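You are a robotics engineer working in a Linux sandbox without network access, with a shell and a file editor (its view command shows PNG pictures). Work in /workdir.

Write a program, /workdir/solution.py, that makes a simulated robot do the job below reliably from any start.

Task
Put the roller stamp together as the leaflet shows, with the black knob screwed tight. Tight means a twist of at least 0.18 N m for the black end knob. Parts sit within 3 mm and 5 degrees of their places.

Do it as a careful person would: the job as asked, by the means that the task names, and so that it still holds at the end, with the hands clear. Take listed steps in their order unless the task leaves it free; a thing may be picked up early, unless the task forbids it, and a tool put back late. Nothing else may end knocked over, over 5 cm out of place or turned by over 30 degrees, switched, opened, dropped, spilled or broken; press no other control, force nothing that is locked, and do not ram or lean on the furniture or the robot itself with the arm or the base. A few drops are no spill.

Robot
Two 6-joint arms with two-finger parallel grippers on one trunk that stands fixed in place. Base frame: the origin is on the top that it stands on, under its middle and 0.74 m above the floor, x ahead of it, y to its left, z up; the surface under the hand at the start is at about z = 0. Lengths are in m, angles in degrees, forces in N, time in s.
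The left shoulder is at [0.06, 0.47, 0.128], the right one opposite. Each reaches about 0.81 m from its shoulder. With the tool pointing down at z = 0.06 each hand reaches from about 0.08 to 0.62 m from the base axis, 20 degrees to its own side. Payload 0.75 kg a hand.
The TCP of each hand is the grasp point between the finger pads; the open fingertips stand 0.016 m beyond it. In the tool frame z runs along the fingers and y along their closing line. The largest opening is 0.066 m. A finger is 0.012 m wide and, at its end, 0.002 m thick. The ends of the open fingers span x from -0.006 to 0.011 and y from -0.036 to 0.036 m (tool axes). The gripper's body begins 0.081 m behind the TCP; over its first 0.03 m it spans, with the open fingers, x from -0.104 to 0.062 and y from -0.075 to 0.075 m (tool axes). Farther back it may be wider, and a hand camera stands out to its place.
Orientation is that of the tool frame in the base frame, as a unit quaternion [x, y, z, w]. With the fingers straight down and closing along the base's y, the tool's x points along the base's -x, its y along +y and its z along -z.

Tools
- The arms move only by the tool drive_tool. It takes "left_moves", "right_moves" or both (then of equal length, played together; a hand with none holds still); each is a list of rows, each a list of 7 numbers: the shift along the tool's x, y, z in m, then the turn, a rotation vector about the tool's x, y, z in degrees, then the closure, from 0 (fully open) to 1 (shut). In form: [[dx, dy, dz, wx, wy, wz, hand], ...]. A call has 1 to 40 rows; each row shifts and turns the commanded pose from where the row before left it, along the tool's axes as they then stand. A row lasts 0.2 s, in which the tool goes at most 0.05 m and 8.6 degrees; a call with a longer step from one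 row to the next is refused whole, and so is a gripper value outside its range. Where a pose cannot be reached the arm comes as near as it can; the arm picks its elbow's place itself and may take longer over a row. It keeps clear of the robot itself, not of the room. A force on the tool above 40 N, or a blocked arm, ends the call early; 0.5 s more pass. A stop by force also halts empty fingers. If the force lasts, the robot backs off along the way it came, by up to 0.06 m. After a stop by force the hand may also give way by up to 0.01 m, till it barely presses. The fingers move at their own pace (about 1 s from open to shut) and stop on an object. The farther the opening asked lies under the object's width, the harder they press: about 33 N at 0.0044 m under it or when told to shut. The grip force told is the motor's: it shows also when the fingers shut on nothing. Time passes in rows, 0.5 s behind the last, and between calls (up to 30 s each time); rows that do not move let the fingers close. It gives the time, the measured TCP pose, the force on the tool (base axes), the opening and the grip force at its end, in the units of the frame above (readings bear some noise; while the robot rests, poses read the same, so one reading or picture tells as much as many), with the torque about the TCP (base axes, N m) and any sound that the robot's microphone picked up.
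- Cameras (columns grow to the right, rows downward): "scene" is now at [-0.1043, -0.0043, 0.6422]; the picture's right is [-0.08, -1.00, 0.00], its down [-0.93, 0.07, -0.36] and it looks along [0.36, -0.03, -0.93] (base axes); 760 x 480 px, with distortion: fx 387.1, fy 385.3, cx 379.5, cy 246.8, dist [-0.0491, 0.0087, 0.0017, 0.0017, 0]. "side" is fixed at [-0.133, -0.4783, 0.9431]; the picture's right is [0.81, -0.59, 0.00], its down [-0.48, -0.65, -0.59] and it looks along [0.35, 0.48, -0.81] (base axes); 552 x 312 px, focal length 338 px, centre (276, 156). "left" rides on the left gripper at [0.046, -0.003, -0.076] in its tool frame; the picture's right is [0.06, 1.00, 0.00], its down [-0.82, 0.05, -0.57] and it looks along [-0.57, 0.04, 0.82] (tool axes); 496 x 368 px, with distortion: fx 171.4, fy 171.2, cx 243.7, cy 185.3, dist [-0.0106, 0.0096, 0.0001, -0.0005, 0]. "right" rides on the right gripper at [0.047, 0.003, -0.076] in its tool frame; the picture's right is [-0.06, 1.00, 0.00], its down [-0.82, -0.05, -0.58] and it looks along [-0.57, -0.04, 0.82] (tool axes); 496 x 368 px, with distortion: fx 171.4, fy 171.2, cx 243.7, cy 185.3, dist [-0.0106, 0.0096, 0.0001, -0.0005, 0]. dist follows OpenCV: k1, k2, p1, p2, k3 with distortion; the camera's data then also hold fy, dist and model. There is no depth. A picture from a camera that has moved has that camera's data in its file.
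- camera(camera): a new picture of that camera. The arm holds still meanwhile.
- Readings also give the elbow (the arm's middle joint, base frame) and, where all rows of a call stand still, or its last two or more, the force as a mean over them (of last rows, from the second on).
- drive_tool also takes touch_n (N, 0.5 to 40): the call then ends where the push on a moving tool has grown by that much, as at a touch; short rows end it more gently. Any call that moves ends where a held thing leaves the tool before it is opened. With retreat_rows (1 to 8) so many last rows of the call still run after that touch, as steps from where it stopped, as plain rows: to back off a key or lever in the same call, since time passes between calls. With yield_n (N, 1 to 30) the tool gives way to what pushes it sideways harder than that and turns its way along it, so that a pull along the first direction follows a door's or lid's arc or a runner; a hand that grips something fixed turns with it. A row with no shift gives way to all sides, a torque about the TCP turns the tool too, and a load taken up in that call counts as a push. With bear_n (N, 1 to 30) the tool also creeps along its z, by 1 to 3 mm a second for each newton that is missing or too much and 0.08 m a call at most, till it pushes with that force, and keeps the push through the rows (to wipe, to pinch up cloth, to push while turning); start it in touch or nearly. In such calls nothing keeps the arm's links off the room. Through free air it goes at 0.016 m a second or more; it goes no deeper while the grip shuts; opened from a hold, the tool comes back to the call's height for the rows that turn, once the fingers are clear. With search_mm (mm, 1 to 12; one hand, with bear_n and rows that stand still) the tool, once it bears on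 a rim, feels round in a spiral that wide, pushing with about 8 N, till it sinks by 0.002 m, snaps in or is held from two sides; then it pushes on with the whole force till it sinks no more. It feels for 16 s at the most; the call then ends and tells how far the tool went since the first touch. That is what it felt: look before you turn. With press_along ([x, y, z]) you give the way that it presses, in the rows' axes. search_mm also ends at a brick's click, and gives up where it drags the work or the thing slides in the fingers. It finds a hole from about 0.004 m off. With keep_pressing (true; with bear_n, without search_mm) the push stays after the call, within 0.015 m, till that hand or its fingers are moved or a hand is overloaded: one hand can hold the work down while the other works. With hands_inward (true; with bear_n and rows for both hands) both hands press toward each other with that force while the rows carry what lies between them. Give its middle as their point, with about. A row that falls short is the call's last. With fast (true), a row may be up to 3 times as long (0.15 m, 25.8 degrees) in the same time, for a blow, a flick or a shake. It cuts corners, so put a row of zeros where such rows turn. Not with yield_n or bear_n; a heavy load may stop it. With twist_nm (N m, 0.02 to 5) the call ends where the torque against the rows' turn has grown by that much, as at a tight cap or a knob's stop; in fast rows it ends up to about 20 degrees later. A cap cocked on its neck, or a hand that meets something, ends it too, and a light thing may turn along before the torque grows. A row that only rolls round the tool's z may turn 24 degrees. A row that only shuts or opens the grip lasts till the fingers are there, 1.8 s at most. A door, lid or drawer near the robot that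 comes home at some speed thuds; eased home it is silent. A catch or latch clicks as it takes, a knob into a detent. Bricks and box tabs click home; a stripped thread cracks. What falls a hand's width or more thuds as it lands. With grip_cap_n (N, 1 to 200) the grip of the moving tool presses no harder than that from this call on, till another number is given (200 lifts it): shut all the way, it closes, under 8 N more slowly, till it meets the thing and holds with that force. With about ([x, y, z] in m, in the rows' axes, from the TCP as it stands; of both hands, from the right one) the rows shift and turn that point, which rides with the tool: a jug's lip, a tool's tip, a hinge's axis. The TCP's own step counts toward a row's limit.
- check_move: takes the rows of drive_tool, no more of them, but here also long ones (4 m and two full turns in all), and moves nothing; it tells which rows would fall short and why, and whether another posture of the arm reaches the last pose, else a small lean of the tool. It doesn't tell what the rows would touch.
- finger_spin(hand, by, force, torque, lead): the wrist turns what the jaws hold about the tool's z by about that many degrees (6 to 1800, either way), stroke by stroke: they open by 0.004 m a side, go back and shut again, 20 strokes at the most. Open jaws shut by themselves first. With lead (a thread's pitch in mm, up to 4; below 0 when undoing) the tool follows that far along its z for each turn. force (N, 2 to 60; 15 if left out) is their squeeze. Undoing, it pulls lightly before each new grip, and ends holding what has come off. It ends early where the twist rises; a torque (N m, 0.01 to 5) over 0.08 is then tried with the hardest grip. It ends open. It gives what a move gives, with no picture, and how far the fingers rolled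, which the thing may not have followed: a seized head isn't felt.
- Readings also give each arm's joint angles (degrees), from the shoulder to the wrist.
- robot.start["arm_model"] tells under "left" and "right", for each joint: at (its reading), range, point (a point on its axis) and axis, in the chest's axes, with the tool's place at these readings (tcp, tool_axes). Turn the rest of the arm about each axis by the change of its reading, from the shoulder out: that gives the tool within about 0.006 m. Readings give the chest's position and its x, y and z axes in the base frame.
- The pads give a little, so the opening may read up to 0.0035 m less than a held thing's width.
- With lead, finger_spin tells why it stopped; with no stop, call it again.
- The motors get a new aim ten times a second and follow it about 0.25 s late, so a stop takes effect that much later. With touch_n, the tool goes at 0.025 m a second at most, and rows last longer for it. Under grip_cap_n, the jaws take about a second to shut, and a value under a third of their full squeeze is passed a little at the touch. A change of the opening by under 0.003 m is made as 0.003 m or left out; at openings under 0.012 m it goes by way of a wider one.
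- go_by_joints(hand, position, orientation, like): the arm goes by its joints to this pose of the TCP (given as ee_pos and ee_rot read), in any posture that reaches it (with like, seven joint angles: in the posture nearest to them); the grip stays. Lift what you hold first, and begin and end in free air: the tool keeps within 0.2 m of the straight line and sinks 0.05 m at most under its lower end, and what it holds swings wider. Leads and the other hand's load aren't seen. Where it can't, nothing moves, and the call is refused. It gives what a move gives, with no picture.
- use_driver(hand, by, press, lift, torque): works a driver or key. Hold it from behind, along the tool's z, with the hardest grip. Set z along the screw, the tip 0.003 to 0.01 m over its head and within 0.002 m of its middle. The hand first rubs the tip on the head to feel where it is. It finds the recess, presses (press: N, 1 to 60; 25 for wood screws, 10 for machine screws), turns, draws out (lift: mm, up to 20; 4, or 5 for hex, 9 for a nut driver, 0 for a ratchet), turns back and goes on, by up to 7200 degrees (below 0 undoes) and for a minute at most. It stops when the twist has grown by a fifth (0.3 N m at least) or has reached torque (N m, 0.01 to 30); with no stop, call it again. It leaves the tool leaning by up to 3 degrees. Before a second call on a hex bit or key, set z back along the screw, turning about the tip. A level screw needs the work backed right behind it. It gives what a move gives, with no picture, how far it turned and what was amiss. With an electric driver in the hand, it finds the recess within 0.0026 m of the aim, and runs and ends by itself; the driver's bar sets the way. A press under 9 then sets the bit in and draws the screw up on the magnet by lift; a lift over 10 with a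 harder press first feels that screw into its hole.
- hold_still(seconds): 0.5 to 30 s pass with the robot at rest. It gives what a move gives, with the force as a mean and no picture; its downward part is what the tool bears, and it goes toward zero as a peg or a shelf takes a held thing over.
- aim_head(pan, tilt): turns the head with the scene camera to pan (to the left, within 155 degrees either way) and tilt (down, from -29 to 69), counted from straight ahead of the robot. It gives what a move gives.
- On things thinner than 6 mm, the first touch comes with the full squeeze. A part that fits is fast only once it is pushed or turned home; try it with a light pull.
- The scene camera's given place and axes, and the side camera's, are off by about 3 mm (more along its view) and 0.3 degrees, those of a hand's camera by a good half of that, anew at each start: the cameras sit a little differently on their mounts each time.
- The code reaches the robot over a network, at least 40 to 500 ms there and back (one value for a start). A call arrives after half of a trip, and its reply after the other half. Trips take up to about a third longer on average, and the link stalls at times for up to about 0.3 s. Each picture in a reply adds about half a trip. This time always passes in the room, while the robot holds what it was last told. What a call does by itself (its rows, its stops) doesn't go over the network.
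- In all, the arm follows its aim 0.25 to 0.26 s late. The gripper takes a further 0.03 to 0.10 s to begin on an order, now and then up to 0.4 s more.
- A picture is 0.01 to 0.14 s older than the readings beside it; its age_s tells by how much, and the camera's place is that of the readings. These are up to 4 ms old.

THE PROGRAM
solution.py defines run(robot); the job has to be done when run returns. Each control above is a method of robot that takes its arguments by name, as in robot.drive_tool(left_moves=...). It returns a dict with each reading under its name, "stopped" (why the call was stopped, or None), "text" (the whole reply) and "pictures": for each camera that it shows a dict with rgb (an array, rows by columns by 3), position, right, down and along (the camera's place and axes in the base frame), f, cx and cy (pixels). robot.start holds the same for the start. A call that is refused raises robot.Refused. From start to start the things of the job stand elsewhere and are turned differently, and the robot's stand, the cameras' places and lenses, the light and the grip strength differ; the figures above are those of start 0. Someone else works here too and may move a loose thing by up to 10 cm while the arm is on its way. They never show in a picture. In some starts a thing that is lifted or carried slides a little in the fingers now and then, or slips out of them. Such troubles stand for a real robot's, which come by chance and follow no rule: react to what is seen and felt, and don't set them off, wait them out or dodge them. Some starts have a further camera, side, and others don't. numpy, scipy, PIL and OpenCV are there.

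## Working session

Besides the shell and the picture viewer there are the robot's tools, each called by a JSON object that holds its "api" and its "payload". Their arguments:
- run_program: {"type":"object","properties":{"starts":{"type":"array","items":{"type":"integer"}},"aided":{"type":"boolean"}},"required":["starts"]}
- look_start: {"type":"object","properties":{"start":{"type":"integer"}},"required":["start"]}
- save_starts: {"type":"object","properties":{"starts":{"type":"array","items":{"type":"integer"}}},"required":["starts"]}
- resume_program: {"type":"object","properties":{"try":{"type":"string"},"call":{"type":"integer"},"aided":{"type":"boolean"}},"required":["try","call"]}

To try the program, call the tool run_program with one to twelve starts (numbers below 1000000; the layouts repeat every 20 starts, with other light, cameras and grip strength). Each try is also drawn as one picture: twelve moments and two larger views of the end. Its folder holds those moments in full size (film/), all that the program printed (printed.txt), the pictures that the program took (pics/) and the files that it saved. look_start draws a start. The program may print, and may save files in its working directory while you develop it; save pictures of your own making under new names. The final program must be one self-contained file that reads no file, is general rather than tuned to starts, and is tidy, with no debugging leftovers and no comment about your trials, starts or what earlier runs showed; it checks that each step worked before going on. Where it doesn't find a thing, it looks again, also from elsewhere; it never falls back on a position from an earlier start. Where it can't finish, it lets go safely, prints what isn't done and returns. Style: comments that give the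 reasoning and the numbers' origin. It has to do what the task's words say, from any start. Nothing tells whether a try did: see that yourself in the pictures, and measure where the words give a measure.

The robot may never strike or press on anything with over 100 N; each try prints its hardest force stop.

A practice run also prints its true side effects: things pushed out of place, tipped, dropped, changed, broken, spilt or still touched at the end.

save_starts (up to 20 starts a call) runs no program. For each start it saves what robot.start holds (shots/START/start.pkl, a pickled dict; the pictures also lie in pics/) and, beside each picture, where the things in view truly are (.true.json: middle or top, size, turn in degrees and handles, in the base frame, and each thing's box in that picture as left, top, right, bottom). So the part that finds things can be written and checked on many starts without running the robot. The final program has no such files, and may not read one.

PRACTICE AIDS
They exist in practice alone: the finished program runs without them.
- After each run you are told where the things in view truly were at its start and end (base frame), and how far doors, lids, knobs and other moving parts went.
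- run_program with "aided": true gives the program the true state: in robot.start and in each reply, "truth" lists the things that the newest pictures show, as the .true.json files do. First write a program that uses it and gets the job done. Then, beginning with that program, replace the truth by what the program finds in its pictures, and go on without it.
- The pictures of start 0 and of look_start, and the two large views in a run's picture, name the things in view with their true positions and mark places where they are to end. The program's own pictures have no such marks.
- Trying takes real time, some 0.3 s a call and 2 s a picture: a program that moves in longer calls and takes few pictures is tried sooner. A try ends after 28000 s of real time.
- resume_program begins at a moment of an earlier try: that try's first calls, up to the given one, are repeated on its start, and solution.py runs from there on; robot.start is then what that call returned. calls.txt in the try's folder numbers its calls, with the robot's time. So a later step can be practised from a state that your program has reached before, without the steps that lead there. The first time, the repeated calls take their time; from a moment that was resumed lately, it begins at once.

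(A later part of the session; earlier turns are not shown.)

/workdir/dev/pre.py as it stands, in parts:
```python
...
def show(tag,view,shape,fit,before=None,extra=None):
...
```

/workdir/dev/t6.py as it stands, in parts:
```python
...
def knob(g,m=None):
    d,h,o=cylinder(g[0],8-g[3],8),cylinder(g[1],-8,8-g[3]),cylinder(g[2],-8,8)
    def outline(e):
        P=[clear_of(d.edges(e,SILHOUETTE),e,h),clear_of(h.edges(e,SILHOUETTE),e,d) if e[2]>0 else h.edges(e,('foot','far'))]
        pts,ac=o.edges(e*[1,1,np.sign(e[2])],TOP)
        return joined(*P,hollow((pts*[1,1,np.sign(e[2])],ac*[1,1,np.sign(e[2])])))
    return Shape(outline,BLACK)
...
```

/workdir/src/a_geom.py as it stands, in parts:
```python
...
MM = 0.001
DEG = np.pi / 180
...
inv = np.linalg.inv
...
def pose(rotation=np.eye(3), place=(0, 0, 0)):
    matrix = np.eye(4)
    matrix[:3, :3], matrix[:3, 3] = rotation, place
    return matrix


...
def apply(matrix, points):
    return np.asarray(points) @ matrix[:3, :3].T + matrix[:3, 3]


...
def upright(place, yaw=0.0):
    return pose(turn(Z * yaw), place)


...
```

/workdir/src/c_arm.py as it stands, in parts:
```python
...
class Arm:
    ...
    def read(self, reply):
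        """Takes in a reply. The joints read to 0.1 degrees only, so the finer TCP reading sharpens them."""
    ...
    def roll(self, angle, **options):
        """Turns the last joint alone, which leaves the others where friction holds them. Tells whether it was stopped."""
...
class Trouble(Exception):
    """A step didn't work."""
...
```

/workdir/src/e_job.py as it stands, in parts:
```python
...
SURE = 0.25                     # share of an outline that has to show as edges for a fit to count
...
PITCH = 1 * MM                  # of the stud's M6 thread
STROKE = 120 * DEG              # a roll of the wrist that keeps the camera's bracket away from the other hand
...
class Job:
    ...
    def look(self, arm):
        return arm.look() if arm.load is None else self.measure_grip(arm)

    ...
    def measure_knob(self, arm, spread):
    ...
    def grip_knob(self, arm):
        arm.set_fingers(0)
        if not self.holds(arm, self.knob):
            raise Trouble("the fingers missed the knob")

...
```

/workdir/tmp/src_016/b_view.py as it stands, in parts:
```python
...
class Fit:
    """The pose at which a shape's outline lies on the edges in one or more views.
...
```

```bash
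cd /workdir && sed -n 1,400p src/e_job.py
```

```text
# ---------------------------------------------------------------- the job

TRAVEL_HEIGHT = 0.115           # of the TCP: a part in the fingers then clears the stud by 2 cm
SURE = 0.25                     # share of an outline that has to show as edges for a fit to count
STEEPEST = 50 * DEG             # lean of the hand at which its camera comes down to the height of its fingertips
TIGHT = 0.18                    # N m, from the task
PITCH = 1 * MM                  # of the stud's M6 thread
STROKE = 120 * DEG              # a roll of the wrist that keeps the camera's bracket away from the other hand
CIRCLE = np.arange(0, 360, 15) * DEG


def clearances(points, obstacles):
    """For sets of points, the least distance of each set from each obstacle."""
    return np.stack([solid.distance(apply(inv(placed), points)).min(-1) for solid, placed in obstacles], -1)


def spread_out(poses, points):
    """The points as they lie at each of the poses."""
    poses = np.asarray(poses)
    return points @ poses[:, :3, :3].transpose(0, 2, 1) + poses[:, None, :3, 3]


def crowding(room, scale):
    """A cost for each candidate that rises steeply as it comes near to obstacles; infinite in touch."""
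    return np.where(room.min(-1) > 0, np.exp(-np.maximum(room, 0) / scale).sum(-1), np.inf)


def tilt_of(tool):
    return angle_between(tool[:3, 2], -Z)


def slant_of(grip):
    """How far a held part's axis is from the fingers' direction."""
    return angle_between(grip[:3, 2], -Z)


class Job:
    def __init__(self, robot):
        self.robot = robot
        self.left, self.right = self.arms = Arm(robot, "left"), Arm(robot, "right")
        self.body, self.plate, self.knob = make_body(), make_plate(), make_knob()
        # The leaflet's order, from the bottom up.
        rings = [make_wheel("teal", TEAL), make_spacer("first"), make_wheel("yellow", YELLOW), make_spacer("second"),
                 make_wheel("pink", PINK)]
        height = TONGUE.top
        for ring in rings:
            ring.seat = shift(Z * (height + ring.half_height))
            ring.gates = [(STUD.top, 0.0), (AXLE.top, 0.0)]
            height += 2 * ring.half_height
        self.plate.seat = shift([-28.6 * MM, 0, AXLE.top + self.plate.half_height])
        self.knob.seat = shift(Z * (AXLE.top + 2 * self.plate.half_height + self.knob.half_height))
        self.plate.gates, self.knob.gates = [(STUD.top, 0.0), (PIN.top, PIN.middle[0])], [(STUD.top, 0.0)]
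        self.loose, self.fitted = rings + [self.plate, self.knob], []
        self.laid_aside = []
        self.twist = 0.0                # that the knob has been seen to take
        self.boards = self.ribs = self.leaflet = None

    # ------------------------------------------------------------ getting about

    def other(self, arm):
        return self.arms[1 - self.arms.index(arm)]

    def obstacles(self, arm, without=()):
        """Everything known, as pairs of a solid and its pose."""
        found = [(TABLE, np.eye(4)), (POST, np.eye(4))] + [(ARM_BASE, shift(each.base)) for each in self.arms]
        if self.leaflet is not None:
            found += [(LEAFLET, self.leaflet @ pose(turn(Y * LEAFLET_LEAN)))] + [(BOARD, board) for board in arm.boards]
            found += [(RIB, arm.boards[self.ribs[0]] @ rib) for rib in self.ribs[1]]
        found += [(solid, self.other(arm).pose) for solid in HAND]
        without = (*without, arm.load)
        placed = [(thing, thing.pose) for thing in [self.body] + self.loose if thing.pose is not None]
        placed += [(part, self.body.pose @ part.seat) for part in self.fitted if self.body not in without]
        return found + [(solid, where) for thing, where in placed if thing not in without for solid in thing.solids]

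    @staticmethod
    def bulk(arm):
        """Points all over the hand and what it holds, in the tool frame."""
        points = hand_points(arm.width)
        return points if arm.load is None else np.vstack([points, apply(arm.grip, arm.load.corners[::3])])

    def room_along(self, arm, joints, waypoints, points, obstacles):
        """The points' least clearance from each obstacle on a way through the waypoints; -1 if there is no such way."""
        stations = [joints]
        for waypoint in waypoints:
            leg = arm.path(stations[-1], waypoint, 15 * MM)
            if leg is None:
                return -1.0
            stations += leg
        return clearances(spread_out([arm.true_pose(joints)[0] for joints in stations[1:]], points), obstacles).min(0)

    def routes(self, arm, goal):
        """Ways to the goal, the short ones first: up, across and down, if need be by a place where the hand can turn."""
        start = arm.pose
        if norm(start[:2, 3] - goal[:2, 3]) < 0.06:
            yield [goal]
        places = [np.array([x, y * np.sign(arm.base[1])]) for x in (0.2, 0.23, 0.28) for y in (-0.06, 0.04, 0.14, 0.24)]
        places.sort(key=lambda place: norm(place - start[:2, 3]) + norm(place - goal[:2, 3]))
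        # The body stays low if it can, so that it would land on its foot if it slipped.
        for height in (start[2, 3] if arm.load is self.body else TRAVEL_HEIGHT) + np.array([0, 0.02, 0.05, 0.08]):
            up, over = (shift(Z * max(height - end[2, 3], 0)) @ end for end in (start, goal))
            yield [up, over, goal]
            for place in places:
                yield [up, pose(start[:3, :3], [*place, height]), pose(goal[:3, :3], [*place, height]), over, goal]

    def travel(self, arm, goal, within=2 * MM):
        points, obstacles = self.bulk(arm), self.obstacles(arm)
        # The ends are given, so a way can't be expected to have more room than they do.
        ends = clearances(spread_out([arm.pose, goal], points), obstacles).min(0)
        wanted = np.minimum(12 * MM, np.minimum(ends / 2, ends - 2 * MM))
        for route in self.routes(arm, goal):
            if np.all(self.room_along(arm, arm.joints, route, points, obstacles) > wanted):
                for waypoint, following in zip(route, route[1:]):
                    if norm(gap(waypoint, following)) > MM and norm(gap(arm.pose, waypoint)) > 3 * MM:
                        arm.go(waypoint, 8 * MM, stride=45 * MM)
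                return arm.go(goal, within)
        raise Trouble(f"the {arm.side} hand has no free way to {np.round(goal[:3, 3], 3)}")

    def park(self, arm):
        """Ahead of its own shoulder, where the arm hides nothing and is out of the other's way."""
        goal = pose(pointing_down(np.pi), arm.base + [0.3, 0, 0.22])
        if norm(gap(arm.pose, goal)[:3]) > 30 * MM:
            self.travel(arm, goal, 10 * MM)

    def choose(self, arm, tools, costs, turning=0.05, onward=None):
        """The index of the cheapest tool pose that the arm can reach, with a small price on the wrist's turning.

        onward may give for each pose a second one that the arm has to get to from there.
        """
        best, lowest = None, np.inf
        for index in np.argsort(costs)[:150]:
            if costs[index] >= lowest:
                break
            stations = [arm.joints] + [arm.solve(each[index]) for each in (tools, onward or tools)]
            if all(joints is not None for joints in stations) and arm.solve(shift(Z * 40 * MM) @ tools[index], stations[1]) is not None:
                cost = costs[index] + turning * np.abs(np.diff(stations, axis=0))[:, 3:].sum()
                if cost < lowest:
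                    best, lowest = index, cost
        if best is None:
            raise Blocked(f"the {arm.side} hand finds no room near {np.round(tools[0][:3, 3], 3)}")
        return best

    def look(self, arm):
        return arm.look() if arm.load is None else self.measure_grip(arm)

    def look_at(self, arm, target, distance, earlier=(), sides=CIRCLE):
        """A hand camera's picture of the target, from a direction some 35 degrees off those of the earlier views."""
        # The free part of the picture is ahead of the fingers: round 10 degrees off the tool's axis, or 0 with a load.
        sight = turn(Y * (-10 * DEG if arm.load is None else 0)) @ Z
        tools = [pose(pointing_down(side, lean * DEG), target) @ shift(-distance * sight - [0.046, 0, -0.076])
                 for side in sides for lean in (0, -15, 20)]
        costs = crowding(clearances(spread_out(tools, self.bulk(arm)), self.obstacles(arm)) - 8 * MM, 8 * MM)
        for i, tool in enumerate(tools):
            apart = min([angle_between(tool[:3, :3] @ sight, target - view.eye) for view in earlier], default=np.pi)
            costs[i] += 0.5 * tilt_of(tool) + 3 * max(35 * DEG - apart, 0)
        self.travel(arm, tools[self.choose(arm, tools, costs, 0.1)], 5 * MM)
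        return self.look(arm)

    # ------------------------------------------------------------ finding things

    def overviews(self):
        """Pictures of the head's camera with the arms parked: straight ahead first, then turned a little."""
        for arm in self.arms:
            self.park(arm)
        for pan, tilt in ((0, 66), (15, 60), (-15, 60)):
            self.robot.aim_head(pan=pan, tilt=tilt)
            reply = self.robot.camera(camera="scene")
            note_truth(reply)  # dev
            yield View(reply["pictures"]["scene"])

    def ground(self):
        """Where loose things can lie: on or near the boards or between them, but not in the robot or the leaflet."""
        middle = shift((self.boards[0][:3, 3] + self.boards[1][:3, 3]) / 2)
        ground = np.any([BOARD.distance(apply(inv(place), GRID)) < 0.15 for place in (*self.boards, middle)], axis=0)
        ground &= ~around(np.zeros(3), 0.06) & ~around(self.left.base, 0.11) & ~around(self.right.base, 0.11)
        behind, aside, _ = np.moveaxis(apply(inv(self.leaflet), GRID), -1, 0)
        return ground & ((behind < -10 * MM) | (np.abs(aside) > 0.22 + 0.25 * behind))

    def hide_body(self, view):
        for solid in (BLOCK, TONGUE, STUD, STACK if self.fitted else AXLE):
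            view.paint(view.covered, apply(self.body.pose, solid.corners), 2)
        return view

    def survey(self):
        """Rough places of everything."""
        for view in self.overviews():
            boards, leaflet = find_boards(view), find_leaflet(view)
            if len(boards) == 2 and leaflet is not None:
                self.boards = self.left.boards = self.right.boards = boards
                self.leaflet, self.ribs = leaflet, find_ribs(view, boards)
                if self.update(view):
                    return
        raise Trouble("the boards, the leaflet or the body aren't to be seen")

    def update(self, view):
        """Takes the rough places of the body and the loose parts from an overview. Tells whether it shows the body."""
        ground = self.ground()
        body = find_body(view, self.body, self.fitted, ground)
        if body is None:
            return False
        self.body.pose = body
        self.hide_body(view)
        for i, part in enumerate(self.loose):
            places = find_part(view, part, ground)[sum(other.material is part.material for other in self.loose[:i]):]
            part.pose = places[0] if places else None
        return True

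    def calibrate(self, arm):
        """Shows the boards to the hand's camera from the postures that it will work in, and fits the arm to them."""
        own = self.arms.index(arm)
        centre, inward = self.boards[own][:3, 3], -np.sign(arm.base[1])
        middle = np.array([0.2, 0.0, 0.0])
        # (where, camera's heading mirrored for the left arm, lean): first the own board from high above.
        tour = [(centre + Z * 0.17, 180, 0), (centre + Z * 0.17, 230, 0), (centre + Z * 0.17, 280, 0),
                (centre + Z * 0.11, 100, 0), (centre + Z * 0.11, 160, 20), (centre + Z * 0.11, 230, -20),
                (middle + Z * 0.14, 270, 0), (middle + Z * 0.14, 180, 0), (middle + Z * 0.12, 90, 0)]
        sightings = []
        for stop, (place, side, lean) in enumerate(tour):
            try:
                self.travel(arm, pose(pointing_down(inward * side * DEG, lean * DEG), place), 10 * MM)
            except Trouble as trouble:
                say("   tour", stop, trouble)  # dev
                continue
            view = arm.look()
            rough = len(sightings) < 3
            for index in [own] if rough else [0, 1]:
                spread, reaches = ((20 * MM, 4 * DEG), (25, 18, 12, 8, 5, 3, 2, 1.5)) if rough else ((5 * MM, DEG), (8, 5, 3, 2, 1.5))
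                fit = Fit([view], BOARD_SHAPE, arm.boards[index], np.repeat(spread, 3), reaches)
                if fit.score > 0.18 and fit.count > 25:
                    points, across, _, offsets, strength = match_edges(view, BOARD_SHAPE, fit.pose, 1.5)
                    good = np.flatnonzero((strength > 0.25) & (np.abs(offsets) < 0.7))[::2]
                    sightings.append((view.joints, index, apply(inv(fit.pose), points[good]), unit(across[good]) @ view.pose[:3, :3]))
                say("   board", stop, index, round(fit.score, 2), fit.count, mmdeg(gap(arm.boards[index], fit.pose)))  # dev
            if sightings:
                miss = arm.calibrate(sightings, self.boards)
        say("calibrated", arm.side, len(sightings), round(miss / DEG, 3), arm.offset / DEG, arm.sag / DEG)  # dev
        if len(sightings) < 5 or miss > 0.2 * DEG:
            raise Trouble(f"the {arm.side} hand's camera doesn't see the boards well enough")
        self.park(arm)

    def guesses(self, arm, part):
        """Places to try for a part: where it was, what the head's camera shows, the stud, what the hand's camera shows."""
        if part.pose is not None:
            yield part.pose
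        ground = self.ground() & around(arm.base, 0.62)
        view = next(self.overviews())
        self.update(view)
        yield from find_part(view, part, ground)
        if part is self.loose[0] and part.was_held:
            yield self.body.pose @ shift([part.seat[0, 3], 0, AXLE.top + 3 * MM + part.half_height])
        views = []
        for _ in range(3):
            views.append(self.hide_body(self.look_at(arm, arm.boards[self.arms.index(arm)][:3, 3], 0.22, views)))
            yield from find_part(views[-1], part, ground)[:2]

    def locate(self, arm, part):
        """Measures the part's pose, and its neighbours', in two close pictures, and returns these."""
        for guess in self.guesses(arm, part):
            try:
                views = [self.look_at(arm, guess[:3, 3], 0.135)]
                places = find_part(views[0], part, around(guess[:3, 3], 25 * MM))
                fit = max((measure(views, part, place) for place in [guess] + places[:1]), key=lambda fit: fit.score)
                show("first", views[0], part, fit)  # dev
                if fit.score < SURE:
                    continue
                views.append(self.look_at(arm, fit.pose[:3, 3], 0.125, views))
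            except Trouble as trouble:
                say("   guess", trouble)  # dev
                continue
            fit = measure(views, part, fit.pose)
            show("second", views[1], part, fit)  # dev
            if fit.score < SURE:
                continue
            for other in self.loose:
                if other is not part and other.pose is not None and norm(other.pose[:3, 3] - fit.pose[:3, 3]) < 0.1:
                    near = measure(views, other, other.pose)
                    show("neighbour", views[1], other, near)  # dev
                    if norm(near.pose[:3, 3] - fit.pose[:3, 3]) < 5 * MM:
                        other.pose = None       # a twin that was taken for this very part
                    elif near.score > SURE:
                        other.pose = near.pose
            part.pose = fit.pose
            return views
        part.pose = None
        raise Blocked(f"the {part.name} isn't to be found")

    # ------------------------------------------------------------ handling parts

    def plan_grip(self, arm, part, destination):
        """The part's pose in the tool frame and the opening for the roomiest grip, as square to the part as can be."""
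        options = []
        for side in CIRCLE if part.is_round else (0, np.pi):
            for lean in np.arange(-150, 151, 7.5) * DEG:
                if tilt_of(part.pose @ pose(pointing_down(side, lean))) > STEEPEST:
                    continue
                for short in np.array([0, 0.3, 0.6]):
                    grip = shift([PAD, 0, TIP - part.reach * (1 - short)]) @ inv(pose(pointing_down(side, lean), part.waist))
                    options.append((grip, 0.8 * short + 2 * abs(lean) + 0.5 * (lean != 0)))
        tools = [part.pose @ inv(grip) for grip, _ in options]
        onward = None if destination is None else [destination @ inv(grip) for grip, _ in options] * 2
        obstacles, costs, openings = self.obstacles(arm), [], part.width + np.array([13, 7]) * MM
        for opening in openings:
            costs += list(crowding(clearances(spread_out(tools, hand_points(opening)), obstacles), 2.5 * MM)
                          + [cost for _, cost in options])
        best = self.choose(arm, tools * 2, np.array(costs), onward=onward)
        say("   grip: cost %.2f" % costs[best], "tilt %.0f" % (tilt_of(tools[best % len(tools)]) / DEG), "open", openings[best // len(tools)], "in hand %.0f" % (angle_between(options[best % len(tools)][0][:3, 2], -Z) / DEG))  # dev
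        return options[best % len(tools)][0], openings[best // len(tools)]

    def holds(self, arm, part):
        """The opening reads up to 3.5 mm under a held width."""
        return -5 * MM < arm.width - part.width < 2 * MM

    def measure_grip(self, arm):
        """Fits the held part's pose in the tool frame. Returns the picture with the part marked as covering it."""
        part, view = arm.load, arm.look()
        own = copy.copy(view)
        own.pose = arm.mount
        shape = Shape(part.outline, part.material, in_hand=True)
        # The pads centre and square the part along their closing line; it can slide and pivot between them.
        spread = [3 * MM, 0.5 * MM, 2 * MM, 3 * DEG, 10 * DEG, 2 * DEG]
        fit = max((Fit([own], shape, arm.grip, spread, start=moved(arm.grip, np.r_[0, 0, 0, 0, pivot * DEG, 0]))
                   for pivot in (0, -20, 20)), key=lambda fit: fit.score)
        show("held", own, shape, fit, arm.grip)  # dev
        if not self.holds(arm, part) or fit.score < 0.7 * SURE:
            raise Trouble(f"the {part.name} doesn't sit in the fingers")
        arm.grip = fit.pose
        for solid in part.solids:
            view.paint(view.covered, apply(view.tool @ arm.grip, solid.corners), 3)
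        return view

    def pick(self, arm, part, destination=None):
        views = [self.locate_body(arm)] if part is self.body else self.locate(arm, part)
        grip, opening = self.plan_grip(arm, part, destination)
        arm.set_fingers(opening)
        self.travel(arm, part.pose @ inv(grip) @ shift(Z * -28 * MM))
        spread = [3 * MM] * 3 + ([0.3 * DEG] * 2 + [3 * DEG] if part is self.body else [5 * DEG] * 3)
        # Look again on the way in and just before closing: the part may have been moved meanwhile.
        for back in (12 * MM, 0.0, 0.0):
            views.append(arm.look())
            fit = Fit(views[-3:], part, part.pose, spread, (5, 3, 2, 1.5))
            still = Fit(views[-1:], part, fit.pose, [MM] * 3 + [2 * DEG] * 3, (2, 1.5))
            show("approach", views[-1], part, fit, part.pose, still.score)  # dev
            if still.score < 0.7 * SURE:
                raise Trouble(f"the {part.name} is no longer where it was")
            part.pose = fit.pose
            goal = part.pose @ inv(grip) @ shift(Z * -back)
            if not arm.is_at(goal, 0.8 * MM):
                arm.go(goal, 0.8 * MM, stride=8 * MM)
        arm.set_fingers(0)
        say("   closed: width %.1f force %.1f" % (arm.width / MM, arm.reply[arm.side + "_gripper_force"]))  # dev
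        if not self.holds(arm, part):
            raise Trouble(f"the fingers missed the {part.name}")
        arm.load, arm.grip, part.was_held = part, grip, True
        arm.go(shift(Z * 25 * MM) @ arm.pose, 5 * MM, stride=8 * MM)
        self.measure_grip(arm)

    def let_go(self, arm, rise=25 * MM):
        """Opens a little and draws the fingers back."""
        if arm.load is not None:
            arm.load.pose = arm.pose @ arm.grip
        if arm.closure == 1:
            arm.set_fingers(min(max(arm.width + 10 * MM, 35 * MM), OPEN))
        arm.load = None
        arm.move(arm.pose @ shift(Z * -rise), 10 * MM, free=False)

    def set_down(self, arm, where):
        """Lowers the load to that pose, and 2 mm more so that it's sure to rest there, and lets go."""
        self.travel(arm, shift(Z * 25 * MM) @ where @ inv(arm.grip), 5 * MM)
        with contextlib.suppress(Trouble):      # what sits askew beyond measuring has to be put down all the same
            self.measure_grip(arm)
        tool = pose(arm.pose[:3, :3], where[:3, 3] - arm.pose[:3, :3] @ arm.grip[:3, 3])
        tool[2, 3] += apply(where, arm.load.corners)[:, 2].min() - apply(tool @ arm.grip, arm.load.corners)[:, 2].min()
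        arm.go(shift(Z * 5 * MM) @ tool, 2 * MM, 8 * MM)
        arm.move(shift(Z * -2 * MM) @ tool, 3 * MM, free=False)
        self.let_go(arm)

    def lay_down(self, arm):
        """Lays the load on a free patch of felt: upright if the hand can lean that far, else on its side."""
        part, board = arm.load, arm.boards[self.arms.index(arm)]
        slant = np.arctan2(arm.grip[0, 2], -arm.grip[2, 2])
        rest = np.sign(slant) * 90 * DEG if abs(slant) > STEEPEST + 20 * DEG else 0.0
        options = []
        for miss in np.array([0, 7, -7, 14, -14, 21, -21]) * DEG:
            for side in CIRCLE[::2] if abs(rest + miss - slant) <= STEEPEST else ():
                turned = pose(pointing_down(side, rest + miss - slant) @ arm.grip[:3, :3])
                height = BOARD.top - apply(turned, part.corners)[:, 2].min()
                options += [(shift(apply(board, [x, y, 0]) + Z * height) @ turned, 4 * abs(miss))
                            for x in np.linspace(-0.05, 0.05, 5) for y in np.linspace(-0.05, 0.05, 5)]
        places = [place for place, _ in options]
        tools, obstacles = [place @ inv(arm.grip) for place in places], self.obstacles(arm)
        costs = crowding(clearances(spread_out(tools, hand_points(part.width + 8 * MM)), obstacles), 2.5 * MM)
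        # The next grip needs room all round, and a part that hangs over the board's edge would tip.
        beside = [each for each in obstacles if each[0] not in (TABLE, BOARD)]
        costs += crowding(clearances(spread_out(places, part.corners[::5]), beside) - 4 * MM, 12 * MM)
        costs += [cost + 10 * norm(place[:2, 3] - board[:2, 3]) * (1 if part.is_round else 2) for place, cost in options]
        self.set_down(arm, places[self.choose(arm, tools, costs)])

    # ------------------------------------------------------------ the workplace
```

```bash
cd /workdir && sed -n 400,790p src/e_job.py
```

```text
    def body_is_handy(self):
        """Both hands have to reach the axle, with room round it, and the left one the block from behind."""
        x, y, _ = self.body.pose[:3, 3]
        return 0.17 < x < 0.25 and -0.08 < y < 0.04 and angle_between(self.body.pose[:3, 0], -Y) < 28 * DEG

    def bring_body(self):
        """Stands the body in the clear between the boards, with its block to the left."""
        places = [upright((x, y, 0), yaw * DEG) for x in (0.19, 0.21, 0.23) for y in np.linspace(-0.06, 0.02, 5)
                  for yaw in (-90, -102, -78)]
        obstacles = [each for each in self.obstacles(self.left, [self.body]) if each[0] is not TABLE]
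        costs = crowding(clearances(spread_out(places, np.vstack([BLOCK.corners, STACK.corners])[::4]), obstacles), 12 * MM)
        costs += [norm(gap(place, upright((0.21, -0.02, 0), -90 * DEG)) * [3, 3, 0, 0, 0, 0.5]) for place in places]
        place = places[np.argmin(costs)]
        arm = self.arm_for(self.body)
        self.pick(arm, self.body, place)
        self.set_down(arm, place)
        self.locate_body(arm)

    # ------------------------------------------------------------ putting parts on

    def measure_body(self, view, spread, swing):
        """Refits the body, expected within that spread and swing of yaw, standing flat. Tells whether it showed."""
        view = copy.deepcopy(view)
        for part in self.fitted:
            for solid in part.solids:
                view.paint(view.covered, apply(self.body.pose @ part.seat, solid.corners), 1)
        flat = upright(self.body.pose[:3, 3] * [1, 1, 0], heading(self.body.pose[:3, 0]))
        fit = Fit([view], self.body, flat, [spread, spread, 1.0 * MM, 0.2 * DEG, 0.2 * DEG, swing],
                  (16, 12, 8, 5, 3, 2, 1.5) if spread > 3 * MM else (5, 3, 2, 1.5))
        show("body", view, self.body, fit, self.body.pose, mmdeg(fit.spread))  # dev
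        if fit.score > SURE:
            self.body.pose = fit.pose
        return fit.score > SURE

    def shows_body(self, view):
        """Measures the body, which may be a centimetre from where it was thought to be."""
        return self.measure_body(view, 8 * MM, 4 * DEG) and self.measure_body(view, 3 * MM, 2 * DEG)

    def locate_body(self, arm):
        """Measures the body in a picture from across it, where the fingers hide least. Returns that."""
        for attempt in range(3):
            if attempt:
                any(self.update(view) for view in self.overviews())
            sides = heading(self.body.pose[:3, 1]) + np.add.outer([0, 180], [0, 15, -15, 30, -30]).ravel() * DEG
            view = self.look_at(arm, apply(self.body.pose, [-0.055, 0, BLOCK.top]), 0.15, sides=sides)
            if self.shows_body(view):
                return view
        raise Trouble("the body isn't to be found")

    def over_seat(self, arm, side, bottom, aside=(0, 0)):
        """The tool's pose that holds its load level over the seat, with the underside at that height."""
        part, tool = arm.load, pointing_down(side)
        tool = turn_onto(tool @ arm.grip[:3, 2], Z) @ tool
        if not part.is_round:
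            tool = turn(Z * -wrapped(2 * heading(tool @ arm.grip[:3, 0])) / 2) @ tool
        middle = np.r_[part.seat[:2, 3] + aside, bottom + part.half_height]
        return self.body.pose @ pose(tool, middle - tool @ arm.grip[:3, 3])

    def underside(self, arm, x=0.0):
        """The height of the load's underside over that point of the body's centre line."""
        held = inv(self.body.pose) @ arm.pose @ arm.grip
        return ((held[:3, 3] - X * x) @ held[:3, 2] - arm.load.half_height) / held[2, 2]

    def choose_side(self, arm):
        """The camera's heading for putting the load on: the fingers have to come down on either side of the block."""
        part = arm.load
        sides = np.add.outer([0, 180], [0, 12, -12, 24, -24] if part.is_round else [0]).ravel() * DEG
        tools = [self.over_seat(arm, side, part.seat[2, 3] - part.half_height) for side in sides]
        costs = crowding(clearances(spread_out(tools, hand_points(part.width + 8 * MM)), self.obstacles(arm)), 4 * MM)
        return sides[self.choose(arm, tools, costs + 0.5 * np.abs(np.sin(sides)) + 0.2 * np.cos(sides))]

    def take_aim(self, arm, side):
        """Measures the body with the hand already turned as for putting on, so that its errors are much the same.

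        The camera sees the whole block when its middle is 33 mm ahead of the fingers and 40 mm beside the load.
        """
        for attempt in range(3):
            if attempt:
                any(self.update(view) for view in self.overviews())
            tool = self.over_seat(arm, side, STUD.top + 10 * MM)
            ahead, beside, _ = (tool[:3, :3] * [[1], [1], [0]]).T
            middle = apply(self.body.pose, BLOCK.middle) * [1, 1, 0] + Z * tool[2, 3]
            tools = [pose(tool[:3, :3], middle - 33 * MM * ahead + way * 40 * MM * beside) for way in (1, -1)]
            costs = crowding(clearances(spread_out(tools, self.bulk(arm)), self.obstacles(arm)), 20 * MM)
            self.travel(arm, tools[self.choose(arm, tools, costs)], 4 * MM)
            if self.shows_body(self.look(arm)):
                return
        raise Trouble("the body isn't to be found")

    def slip_over(self, arm, side, gate, x):
        """Gets the load's hole over the end of a shaft at that height. Tells whether it went on.

        Each move lands about as far off as the hole has play, so the hand pecks: 6 mm past a blocked
        end press with some 8 N, which neither drags the body nor turns the part much in the fingers.
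        """
        for attempt in range(6):
            aside = 0.7 * MM * (attempt > 1) * np.array([np.cos(2.4 * attempt), np.sin(2.4 * attempt)])
            arm.go(self.over_seat(arm, side, gate + 3.5 * MM, aside), 1.5 * MM, 5 * MM)
            view = self.look(arm)
            # Only the rings leave enough of the block in sight to check on it from here.
            if arm.load not in (self.plate, self.knob) and not self.measure_body(view, 0.7 * MM, 0.3 * DEG):
                return False
            arm.go(self.over_seat(arm, side, gate + 3 * MM, aside), 0.6 * MM, 5 * MM)
            say("   peck", attempt, "gate", gate / MM, "aside", aside / MM, "from", self.rel(arm), end=" ")  # dev
            arm.move(self.over_seat(arm, side, gate - 6 * MM, aside), 2 * MM, free=False)
            say("to", self.rel(arm), arm.reply[arm.side + "_ft_force"])  # dev
            if self.underside(arm, x) < gate - 2 * MM:
                # It may have given way in the fingers instead.
                self.look(arm)
                say("   seen", self.rel(arm), self.underside(arm, x) / MM)  # dev
                if self.underside(arm, x) < gate - 2.3 * MM:
                    return True
            arm.move(self.over_seat(arm, side, gate + 3 * MM), 3 * MM, free=False)
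        return False

    def rel(self, arm):  # dev
        held = inv(self.body.pose) @ arm.pose @ arm.grip  # dev
        return np.r_[(held[:3, 3] - arm.load.seat[:3, 3] * [1, 1, 0]) / MM - Z * arm.load.half_height / MM, held[:2, 2] / DEG].round(1)  # dev

    def lower(self, arm):
        """Takes the load over the shafts' ends, the highest first. Returns the camera's heading."""
        part = arm.load
        for _ in range(3):
            if slant_of(arm.grip) > 25 * DEG:
                break
            side = self.choose_side(arm)
            self.take_aim(arm, side)
            self.travel(arm, self.over_seat(arm, side, STUD.top + 10 * MM), 3 * MM)
            if all(self.slip_over(arm, side, gate, x) for gate, x in part.gates):
                return side
            arm.move(shift(Z * (STUD.top + 12 * MM - self.underside(arm))) @ arm.pose, 5 * MM, free=False)
        raise Trouble(f"the {part.name} doesn't go on")

    def put_on(self, arm):
        """Takes a ring or the plate down to its seat. The knob stays where its thread takes hold."""
        part = arm.load
        side = self.lower(arm)
        floor = part.seat[2, 3] - part.half_height
        for _ in range(0 if part is self.knob else 4):
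            arm.move(self.over_seat(arm, side, floor - 0.5 * MM), 4 * MM, free=False)
            say("   down", self.rel(arm), arm.reply[arm.side + "_ft_force"])  # dev
            if self.underside(arm) < floor + 2.5 * MM:
                break
        self.let_go(arm, STUD.top - floor + 10 * MM)

    def lift_of(self, part, view):
        """How far above its seat the picture shows a part that is on the axle; None if it isn't there."""
        seat = self.body.pose @ part.seat
        fit = max((Fit([view], part, seat, [MM, MM, 4 * MM, 3 * DEG, 3 * DEG, 3 * DEG], (5, 3, 2, 1.5), shift(Z * lift) @ seat)
                   for lift in (0, 6 * MM)), key=lambda fit: fit.score)
        show("seated", view, part, fit, seat)  # dev
        off = gap(seat, fit.pose)
        return off[2] if fit.score > 0.8 * SURE and norm(off[:2]) < 3 * MM and norm(off[3:]) < 5 * DEG else None

    def check_on(self, arm, part):
        """Counts the part as fitted if the hand's camera shows it so, from where it is or else from across the body."""
        self.loose.remove(part)
        self.fitted.append(part)
        allowed = 9 * MM if part is self.knob else 2.5 * MM
        try:
            for attempt in range(2):
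                view = self.locate_body(arm) if attempt else arm.look()
                lift = self.lift_of(part, view) if attempt or self.measure_body(view, 2 * MM, DEG) else None
                if lift is not None and lift < allowed:
                    return
            raise Trouble(f"the {part.name} isn't in its place")
        except Trouble:
            self.loose.insert(0, self.fitted.pop())
            raise

    # ------------------------------------------------------------ screwing the knob down

    def steady_body(self, arm):
        """Grips the block's rear end, leaning back out of the other hand's way. The stamp would turn with the knob."""
        grip = pose(pointing_down(0, 45 * DEG), [-95 * MM, 0, 42 * MM]) @ shift([-PAD, 0, -TIP])
        arm.set_fingers(self.body.width + 20 * MM)
        self.travel(arm, self.body.pose @ grip @ shift(Z * -40 * MM), 3 * MM)
        if not self.shows_body(arm.look()):
            raise Trouble("the body is no longer where it was")
        for back in (15 * MM, 0.0):
            arm.go(self.body.pose @ grip @ shift(Z * -back), MM, 8 * MM)
            self.measure_body(arm.look(), 2 * MM, DEG)
        arm.go(self.body.pose @ grip, MM, 8 * MM)
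        arm.set_fingers(0)
        if not self.holds(arm, self.body):
            raise Trouble("the fingers missed the block")

    def choose_stroke(self, arm):
        """The camera's heading at the start of a stroke, such that the hand has room and the wrist range for all of it."""
        tools = [self.over_knob(side) for side in CIRCLE]
        sweep = np.vstack([hand_points(arm.width) @ turn(Z * angle).T for angle in np.linspace(0, STROKE, 7)])
        costs = crowding(clearances(spread_out(tools, sweep), self.obstacles(arm, [self.body])), 20 * MM)
        for i, joints in enumerate(map(arm.solve, tools)):
            if joints is None or joints[5] + STROKE > arm.limits[1, 5] - 8 * DEG:
                costs[i] = np.inf
        return CIRCLE[self.choose(arm, tools, costs, 0.02)]

    def over_knob(self, side, ahead=0.0):
        """The tool's pose with the knob that far along its x, and the fingertips 2 mm past the knob's rim."""
        return pose(pointing_down(side), self.knob.pose[:3, 3] + Z * (TIP - 4.2 * MM)) @ shift(X * -ahead)

    def measure_knob(self, arm, spread):
        view = arm.look()
        fit = Fit([view], self.knob, self.knob.pose, [spread, spread, MM, DEG, DEG, DEG],
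                  (16, 12, 8, 5, 3, 2, 1.5) if spread > 3 * MM else (5, 3, 2, 1.5))
        show("knob", view, self.knob, fit, self.knob.pose)  # dev
        if fit.score < 0.8 * SURE:
            raise Trouble("the knob isn't on the stud")
        self.knob.pose = upright(fit.pose[:3, 3])

    def grip_knob(self, arm):
        arm.set_fingers(0)
        if not self.holds(arm, self.knob):
            raise Trouble("the fingers missed the knob")

    def stroke(self, arm, side):
        """Turns the knob by one stroke of the wrist. Tells whether it ran onto its seat."""
        self.measure_knob(arm, 1.5 * MM)
        if not arm.is_at(self.over_knob(side), 1.3 * MM):
            arm.go(self.over_knob(side), 1.2 * MM)
        self.grip_knob(arm)
        start = arm.joints[5]
        stopped = arm.roll(STROKE, twist_nm=0.15)
        say("   stroke", round((arm.joints[5] - start) / DEG), stopped, arm.reply[arm.side + "_torque"], arm.reply[arm.side + "_ft_force"], arm.pose[:3, 3] / MM)  # dev
        self.knob.pose[2, 3] -= PITCH * (arm.joints[5] - start) / (2 * np.pi)
        arm.set_fingers(self.knob.width + 10 * MM)
        arm.roll(start - arm.joints[5])
        return bool(stopped)

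    def draw_tight(self, arm, side):
        """Turns the knob on in small steps, and returns the twist that it took.

        The wrist's own friction, some 0.1 N m, is read first with open fingers and taken off.
        Single readings scatter by 0.025 N m, so three in a row are averaged.
        """
        def twist():
            arm.roll(2 * DEG)
            return -np.dot(arm.reply[arm.side + "_torque"], arm.pose[:3, 2])

        arm.go(self.over_knob(side, PAD), MM)
        friction = np.mean([twist() for _ in range(7)][1:])
        self.grip_knob(arm)
        twists, best = [], 0.0
        while len(twists) < 25 and best < 1.45 * TIGHT:
            twists.append(twist() - friction)
            best = max(best, np.sum(twists[-3:]) / 3)
        say("   tight: friction %.2f" % friction, np.round(twists, 2), arm.reply[self.other(arm).side + "_torque"])  # dev
        arm.set_fingers(self.knob.width + 10 * MM)
        arm.go(self.over_knob(side), 1.2 * MM)
        return best

    def tighten(self):
        arm, holder = self.right, self.left
        self.steady_body(holder)
        self.knob.pose = upright(np.r_[self.body.pose[:2, 3], self.knob.pose[2, 3]])
        arm.set_fingers(self.knob.width + 10 * MM)
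        side = self.choose_stroke(arm)
        # The body was last measured by the other arm, which may see it several millimetres elsewhere.
        self.travel(arm, shift(Z * 20 * MM) @ self.over_knob(side), 3 * MM)
        self.measure_knob(arm, 6 * MM)
        arm.go(shift(Z * 12 * MM) @ self.over_knob(side), MM, 5 * MM)
        # From where it takes hold, the knob has 6 mm of thread to go: 18 strokes.
        for _ in range(26):
            if self.stroke(arm, side):
                self.twist = max(self.twist, self.draw_tight(arm, side))
                if self.twist > 1.2 * TIGHT:
                    break
        self.let_go(arm)
        self.let_go(holder, 40 * MM)
        self.park(holder)
        view = self.locate_body(arm)
        lifts = [self.lift_of(part, view) for part in (self.plate, self.knob)]
        if any(lift is None or lift > 3 * MM for lift in lifts) or self.twist < 1.2 * TIGHT:
            self.twist = 0.0
            raise Trouble("the knob isn't tight on the side plate")

    # ------------------------------------------------------------ the order of things

    def arm_for(self, part):
        """The arm on the part's side, with the other one parked. Wheels are laid out on the board without ribs."""
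        if part.pose is None:
            arm = self.arms[self.ribs[0] ^ part.name.endswith("wheel")]
        else:
            arm = self.left if apply(part.pose, part.waist)[1] > 0 else self.right
        self.park(self.other(arm))
        return arm

    def clear_way(self, part):
        """Lays aside the part that most likely covers or crowds this one: its nearest neighbour, else the largest."""
        arm = self.arm_for(part)
        others = [each for each in self.loose if each is not part and each not in self.laid_aside
                  and each.pose is not None and each.pose[1, 3] * arm.base[1] > 0]
        if others:
            other = min(others, key=lambda each: -each.corners.max() if part.pose is None else norm(gap(part.pose, each.pose)[:3]))
            self.laid_aside.append(other)
            self.pick(arm, other)
            self.lay_down(arm)

    def step(self):
        """Does the next thing that is due."""
        if not self.body_is_handy():
            return self.bring_body()
        if not self.loose:
            return self.tighten()
        part = self.loose[0]
        arm = self.arm_for(part)
        try:
            self.pick(arm, part)
        except Blocked as trouble:
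            print(f"Looking for something in the way: {trouble}.")
            return self.clear_way(part)
        mark(self, "put %s %d" % (part.name, len(STATES)))  # dev
        # What could only be had aslant is laid flat, to be picked up afresh.
        if slant_of(arm.grip) > 17 * DEG:
            return self.lay_down(arm)
        self.put_on(arm)
        self.check_on(arm, part)

    def free_hand(self, arm):
        """Leaves the hand empty and open, without dropping what it still holds."""
        arm.drive([np.zeros(6)] * 2)
        part = arm.load
        if part is self.body and arm.width > 3 * MM:
            held = arm.pose @ arm.grip
            self.set_down(arm, upright(held[:3, 3] * [1, 1, 0], heading(held[:3, 0])))
        elif part is not None and arm.width > 3 * MM:
            self.lay_down(arm)
        elif arm.closure == 1 or arm.pose[2, 3] < TRAVEL_HEIGHT - 15 * MM:
            self.let_go(arm)
            # A part that slipped over the axle may have found its seat by itself.
            if part in self.loose[:1] and norm(gap(self.body.pose @ part.seat, part.pose)[:2]) < 20 * MM:
                self.check_on(arm, part)

    def recover(self):
        for arm in self.arms:
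            self.free_hand(arm)
        if not any(self.update(view) for view in self.overviews()):
            raise Trouble("the body isn't to be seen upright")

    def assemble(self):
        """Works until the knob is tight. After a mishap it frees the hands, looks round and goes on from there."""
        mishaps, upset = 0, False
        for _ in range(45):
            try:
                if upset:
                    self.recover()
                    upset = False
                mark(self, "step %d" % len(STATES))  # dev
                self.step()
            except (Trouble, self.robot.Refused) as trouble:
                print(f"Mishap: {trouble}.")
                mishaps, upset = mishaps + 1, True
            if self.twist > 0 and not upset or mishaps > 12:
                return

    def finish(self):
        """Leaves both hands empty and away from the work, and says how far the job has got."""
        for action in (self.free_hand, self.park):
            for arm in self.arms:
                try:
                    action(arm)
                except (Trouble, self.robot.Refused) as trouble:
                    print(f"While clearing the {arm.side} hand: {trouble}.")
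        if self.loose:
            print("Not done: still to go on, in this order: " + ", ".join(part.name for part in self.loose) + ".")
        elif self.twist < 1.2 * TIGHT:
            print("Not done: the knob is on, but not known to be tight.")
        else:
            print(f"Done: the stamp is together, and the knob took {self.twist:.2f} N m.")


def run(robot):
    job = Job(robot)
    DEBUG["job"] = job  # dev
    try:
        job.survey()
        for arm in job.arms:
            job.calibrate(arm)
        job.assemble()
    except (Trouble, robot.Refused) as trouble:
        print(f"Can't begin: {trouble}.")
    job.finish()
```

```bash
cd /workdir && cat dev/build.py dev/pre.py dev/go.py dev/load.py dev/mont.py dev/mv.py; ls; ls runs | tail -5
```

```text
import sys,glob,re,pickle,base64
mode=sys.argv[1] if len(sys.argv)>1 else 'dev'
F=sorted(glob.glob('/workdir/src/*.py'))
s=[open(f).read() for f in F]
if mode=='final':
    t=''.join(l for l in ''.join(s).splitlines(True) if not l.rstrip().endswith('# dev'))
else:
    t=s[0]+open('/workdir/dev/pre.py').read()+''.join(s[1:])
    for m in sys.argv[2:]:
        if ':' in m:
            r,tag=m.split(':');st=pickle.load(open(f'/workdir/runs/{r}/states.pkl','rb'))[tag];print('resume',r,'call',st['calls'])
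            t+=f'\nimport base64\nSTATE=pickle.loads(base64.b64decode({base64.b64encode(pickle.dumps(st))!r}))\n'
        else: t+='\n'+open(m).read()
    t+='''
_run=run
def run(robot):
    try: _run(Counting(robot))
    finally: dump()
'''
compile(t,'solution.py','exec')
open('/workdir/solution.py','w').write(t)
import pickle, time, os
LOG=[];DEBUG={'truth':{},'n':0,'ims':[],'rec':[]}
np.set_printoptions(precision=2, suppress=True, linewidth=200)
say=print
def mmdeg(v): return np.asarray(v)/np.r_[[MM]*3,[DEG]*3]
def note_truth(reply):
    DEBUG['n']+=1
    T={}
    for t in reply.get('truth',[]) or []: T.setdefault(t['name'],[]).append(t)
    DEBUG['truth'].update(T)
def overlay(view,shape,T,size=70,k=3,centre=None,text=None):
    P,a=shape.outline(apply(inv(T),view.eye)); px=view.pixels(apply(T,P))
    c=np.round((px.min(0)+px.max(0))/2 if centre is None else centre).astype(int)
    im=np.clip(view.rgb*200,0,255).astype(np.uint8)[:,:,::-1]
    M=np.array([[k,0,k*(size-c[0])],[0,k,k*(size-c[1])]],float)
    im=cv2.warpAffine(im,M,(int(2*size*k),int(2*size*k)),flags=cv2.INTER_CUBIC)
    for p,s in zip(px,view.shows(px)|shape.in_hand):
        cv2.circle(im,tuple(np.clip(np.round((p*k+M[:,2])*16),-1e6,1e6).astype(int).tolist()),12,(255,60,0) if s else (0,0,255),-1,cv2.LINE_AA,4)
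    if text: cv2.putText(im,text,(3,14),0,0.42,(255,0,255),1)
    return im
def show(tag,view,shape,fit,before=None,extra=None):
    name=getattr(shape,'name','');i=len(DEBUG['ims']);T=fit.pose
    o=f'  [{i}] {tag} {name} score {fit.score:.2f} n {fit.count} at {T[:3,3]/MM} tilt {angle_between(T[:3,2],Z)/DEG:.1f}'
    key=[k for k in DEBUG['truth'] if name and k.endswith(name.split()[-1]) and (not name.endswith('wheel') or k.startswith(name[:4]))]
    if key:
        def c(t): return np.array(t['centre']) if name!='body' else np.r_[t['centre'][:2],0]+0.047*turn(Z*t['yaw']*DEG)@X
        t=min(DEBUG['truth'][key[0]],key=lambda t:norm(T[:3,3]-c(t)))
        o+=f" | err {(T[:3,3]-c(t))/MM} true tilt {t.get('tilt',0)}"
        if name in('body','side plate'): o+=f" yaw err {wrapped(2*(heading(T[:3,0])-t['yaw']*DEG))/2/DEG:.1f}"
    if before is not None: o+=f' | moved {mmdeg(gap(before,T))}'
    if extra is not None: o+=f' | {np.round(extra,2)}'
    print(o)
    big=name=='body' or name=='side plate' or np.ptp(view.pixels(apply(T,shape.outline(apply(inv(T),view.eye))[0])),axis=0).max()>100
    DEBUG['ims'].append(overlay(view,shape,T,*((120,1.25) if big else (60,2.5)),text=f'{i} {tag} {name} {fit.score:.2f}'))
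    if KEEP:
        d=dict(view.__dict__);d['rgb']=view.rgb.astype(np.float16);DEBUG['rec'].append((i,tag,name,d,T,before))
KEEP=False
def dump():
    ims=DEBUG['ims']
    for p in range(0,len(ims),24):
        part=ims[p:p+24];M=np.zeros((300*((len(part)+5)//6),1800,3),np.uint8)
        for k,im in enumerate(part): M[k//6*300:k//6*300+300,k%6*300:k%6*300+300]=im
        cv2.imwrite(f'fits{p//24}.jpg',M,[1,90])
    pickle.dump((LOG,DEBUG['rec']),open('log.pkl','wb'))
    if 'job' in DEBUG: mark(DEBUG['job'],'end')
    pickle.dump(STATES,open('states.pkl','wb'))
STATES={};CALLS=[0]
class Counting:
    def __init__(s,r): s._r=r
    def __getattr__(s,k):
        v=getattr(s._r,k)
        if k in('start','Refused'): return v
        def f(**a):
            CALLS[0]+=1;return v(**a)
        return f
def things(job): return [job.body]+job.fitted+job.loose
def mark(job,tag):
    DEBUG['job']=job
    st=dict(calls=CALLS[0],arms=[{k:(v.name if k=='load' and v else v) for k,v in a.__dict__.items() if k not in('robot','reply')} for a in job.arms],
            poses={t.name:t.pose for t in things(job)},loose=[t.name for t in job.loose],fitted=[t.name for t in job.fitted],
            rest={k:getattr(job,k) for k in('boards','ribs','leaflet','twist')},held=[t.name for t in things(job) if t.was_held],aside=[t.name for t in job.laid_aside])
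    STATES[tag]=copy.deepcopy(st);print('#### mark',tag,'call',CALLS[0],'time',max(a.reply['time'] for a in job.arms))
def restore(robot,st):
    init=Arm.__init__
    Arm.__init__=lambda s,r,side: s.__dict__.update(robot=r,reply={'time':0})
    job=Job(robot);Arm.__init__=init
    T={t.name:t for t in things(job)}
    for a,d in zip(job.arms,st['arms']):
        a.__dict__.update(d);a.load=T.get(a.load)
    for n,p in st['poses'].items(): T[n].pose=p
    job.loose=[T[n] for n in st['loose']];job.fitted=[T[n] for n in st['fitted']]
    for n in st.get('held',[]): T[n].was_held=True
    job.laid_aside=[T[n] for n in st.get('aside',[])]
    job.__dict__.update(st['rest']);CALLS[0]=st['calls'];DEBUG['job']=job
    return job
KEEP=True
_whole=run
def run(robot):
    if 'STATE' not in globals(): return _whole(robot)
    job=restore(robot,STATE)
    for arm in job.arms:
        if arm.load is not None:
            try:
                part=arm.load
                if slant_of(arm.grip)>17*DEG: job.lay_down(arm)
                else: job.put_on(arm);job.check_on(arm,part)
            except Trouble as t: print('Mishap',t);job.recover()
    job.assemble();job.finish()
import glob,pickle,sys
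_s=[open(f).read() for f in sorted(glob.glob('/workdir/src/*.py'))]
open('/workdir/tmp/all.py','w').write(_s[0]+open('/workdir/dev/pre.py').read()+''.join(_s[1:]))
exec(compile(open('/workdir/tmp/all.py').read(),'/workdir/tmp/all.py','exec'))
def state(run,tag='end',robot=None): return restore(robot,pickle.load(open(f'/workdir/runs/{run}/states.pkl','rb'))[tag])
def records(run):
    out=[]
    for i,tag,name,d,T,before in pickle.load(open(f'/workdir/runs/{run}/log.pkl','rb'))[1]:
        v=View.__new__(View);v.__dict__.update(d);v.rgb=v.rgb.astype(np.float32);out.append((i,tag,name,v,T,before))
    return out
def picture(path):
    import json
    d=json.load(open(path[:-4]+'.json'));d['rgb']=cv2.imread(path)[:,:,::-1];return d
import sys, cv2, numpy as np
def mont(files, out, cols=3, scale=1.0, crop=None):
    ims=[]
    for f in files:
        im=cv2.imread(f) if isinstance(f,str) else f
        if crop: im=im[crop[1]:crop[3],crop[0]:crop[2]]
        im=cv2.resize(im,None,fx=scale,fy=scale,interpolation=cv2.INTER_CUBIC if scale>1 else cv2.INTER_AREA)
        if isinstance(f,str): cv2.putText(im,f.split('/')[-1][:-4],(3,12),0,0.4,(255,0,255),1)
        ims.append(im)
    h=max(i.shape[0] for i in ims); w=max(i.shape[1] for i in ims)
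    rows=(len(ims)+cols-1)//cols
    M=np.zeros((rows*h,cols*w,3),np.uint8)
    for k,i in enumerate(ims): M[k//cols*h:k//cols*h+i.shape[0],k%cols*w:k%cols*w+i.shape[1]]=i
    cv2.imwrite(out,M)
if __name__=='__main__':
    import argparse
    ap=argparse.ArgumentParser(); ap.add_argument('files',nargs='+'); ap.add_argument('-o',default='/workdir/tmp/a.png'); ap.add_argument('-c',type=int,default=3); ap.add_argument('-s',type=float,default=1); ap.add_argument('--crop',type=int,nargs=4)
    a=ap.parse_args(); mont(a.files,a.o,a.c,a.s,a.crop)
import pickle,numpy as np,sys
np.set_printoptions(precision=2, suppress=True, linewidth=220)
L,_=pickle.load(open(sys.argv[1]+'/log.pkl','rb'))
D=np.pi/180
for l in L[int(sys.argv[2]):int(sys.argv[3])]:
    print(l['side'][0],l['t'],l['n'],'dq',np.round((l['last']-l['first'])/D,1),'lag',(l['cmd']-l['q'])/D,'err',np.round(l['err']/np.r_[[1e-3]*3,[D]*3],1),l['F'])
dev
pics
runs
shots
solution.py
src
start0
tmp
019_start1
020_start1
021_start1
022_start1
023_start1
```

```bash
cd /workdir && python - <<'E'
import re
p='src/e_job.py';s=open(p).read()
old=s[s.index("    def measure_knob(self, arm, spread):"):s.index("    def grip_knob(self, arm):")]
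new='''    def measure_knob(self, arm):
        """Refits the knob on the stud. The strokes make the stamp creep, now and then by several millimetres."""
        view = arm.look()
        fit = max((Fit([view], self.knob, self.knob.pose, [spread, spread, MM, DEG, DEG, DEG], reaches)
                   for spread, reaches in ((1.5 * MM, (5, 3, 2, 1.5)), (6 * MM, (16, 12, 8, 5, 3, 2, 1.5)))),
                  key=lambda fit: fit.score)
        show("knob", view, self.knob, fit, self.knob.pose)  # dev
        if fit.score < 0.8 * SURE:
            raise Trouble("the knob isn't on the stud")
        self.knob.pose = upright(fit.pose[:3, 3])

'''
s=s.replace(old,new)
s=s.replace("        self.measure_knob(arm, 1.5 * MM)\n","        self.measure_knob(arm)\n").replace("self.measure_knob(arm, 6 * MM)","self.measure_knob(arm)")
s=s.replace('''        start = arm.joints[5]
        stopped = arm.roll(STROKE, twist_nm=0.15)
''','''        start, held = arm.joints[5], apply(inv(arm.pose), self.knob.pose[:3, 3]) * [1, 0, 1]
        stopped = arm.roll(STROKE, twist_nm=0.15)
''')
s=s.replace('''        self.knob.pose[2, 3] -= PITCH''','''        self.knob.pose[:2, 3] = apply(arm.pose, held)[:2]
        self.knob.pose[2, 3] -= PITCH''')
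open(p,'w').write(s)
E
python dev/build.py dev dev/go.py
```

```text
(no output)
```

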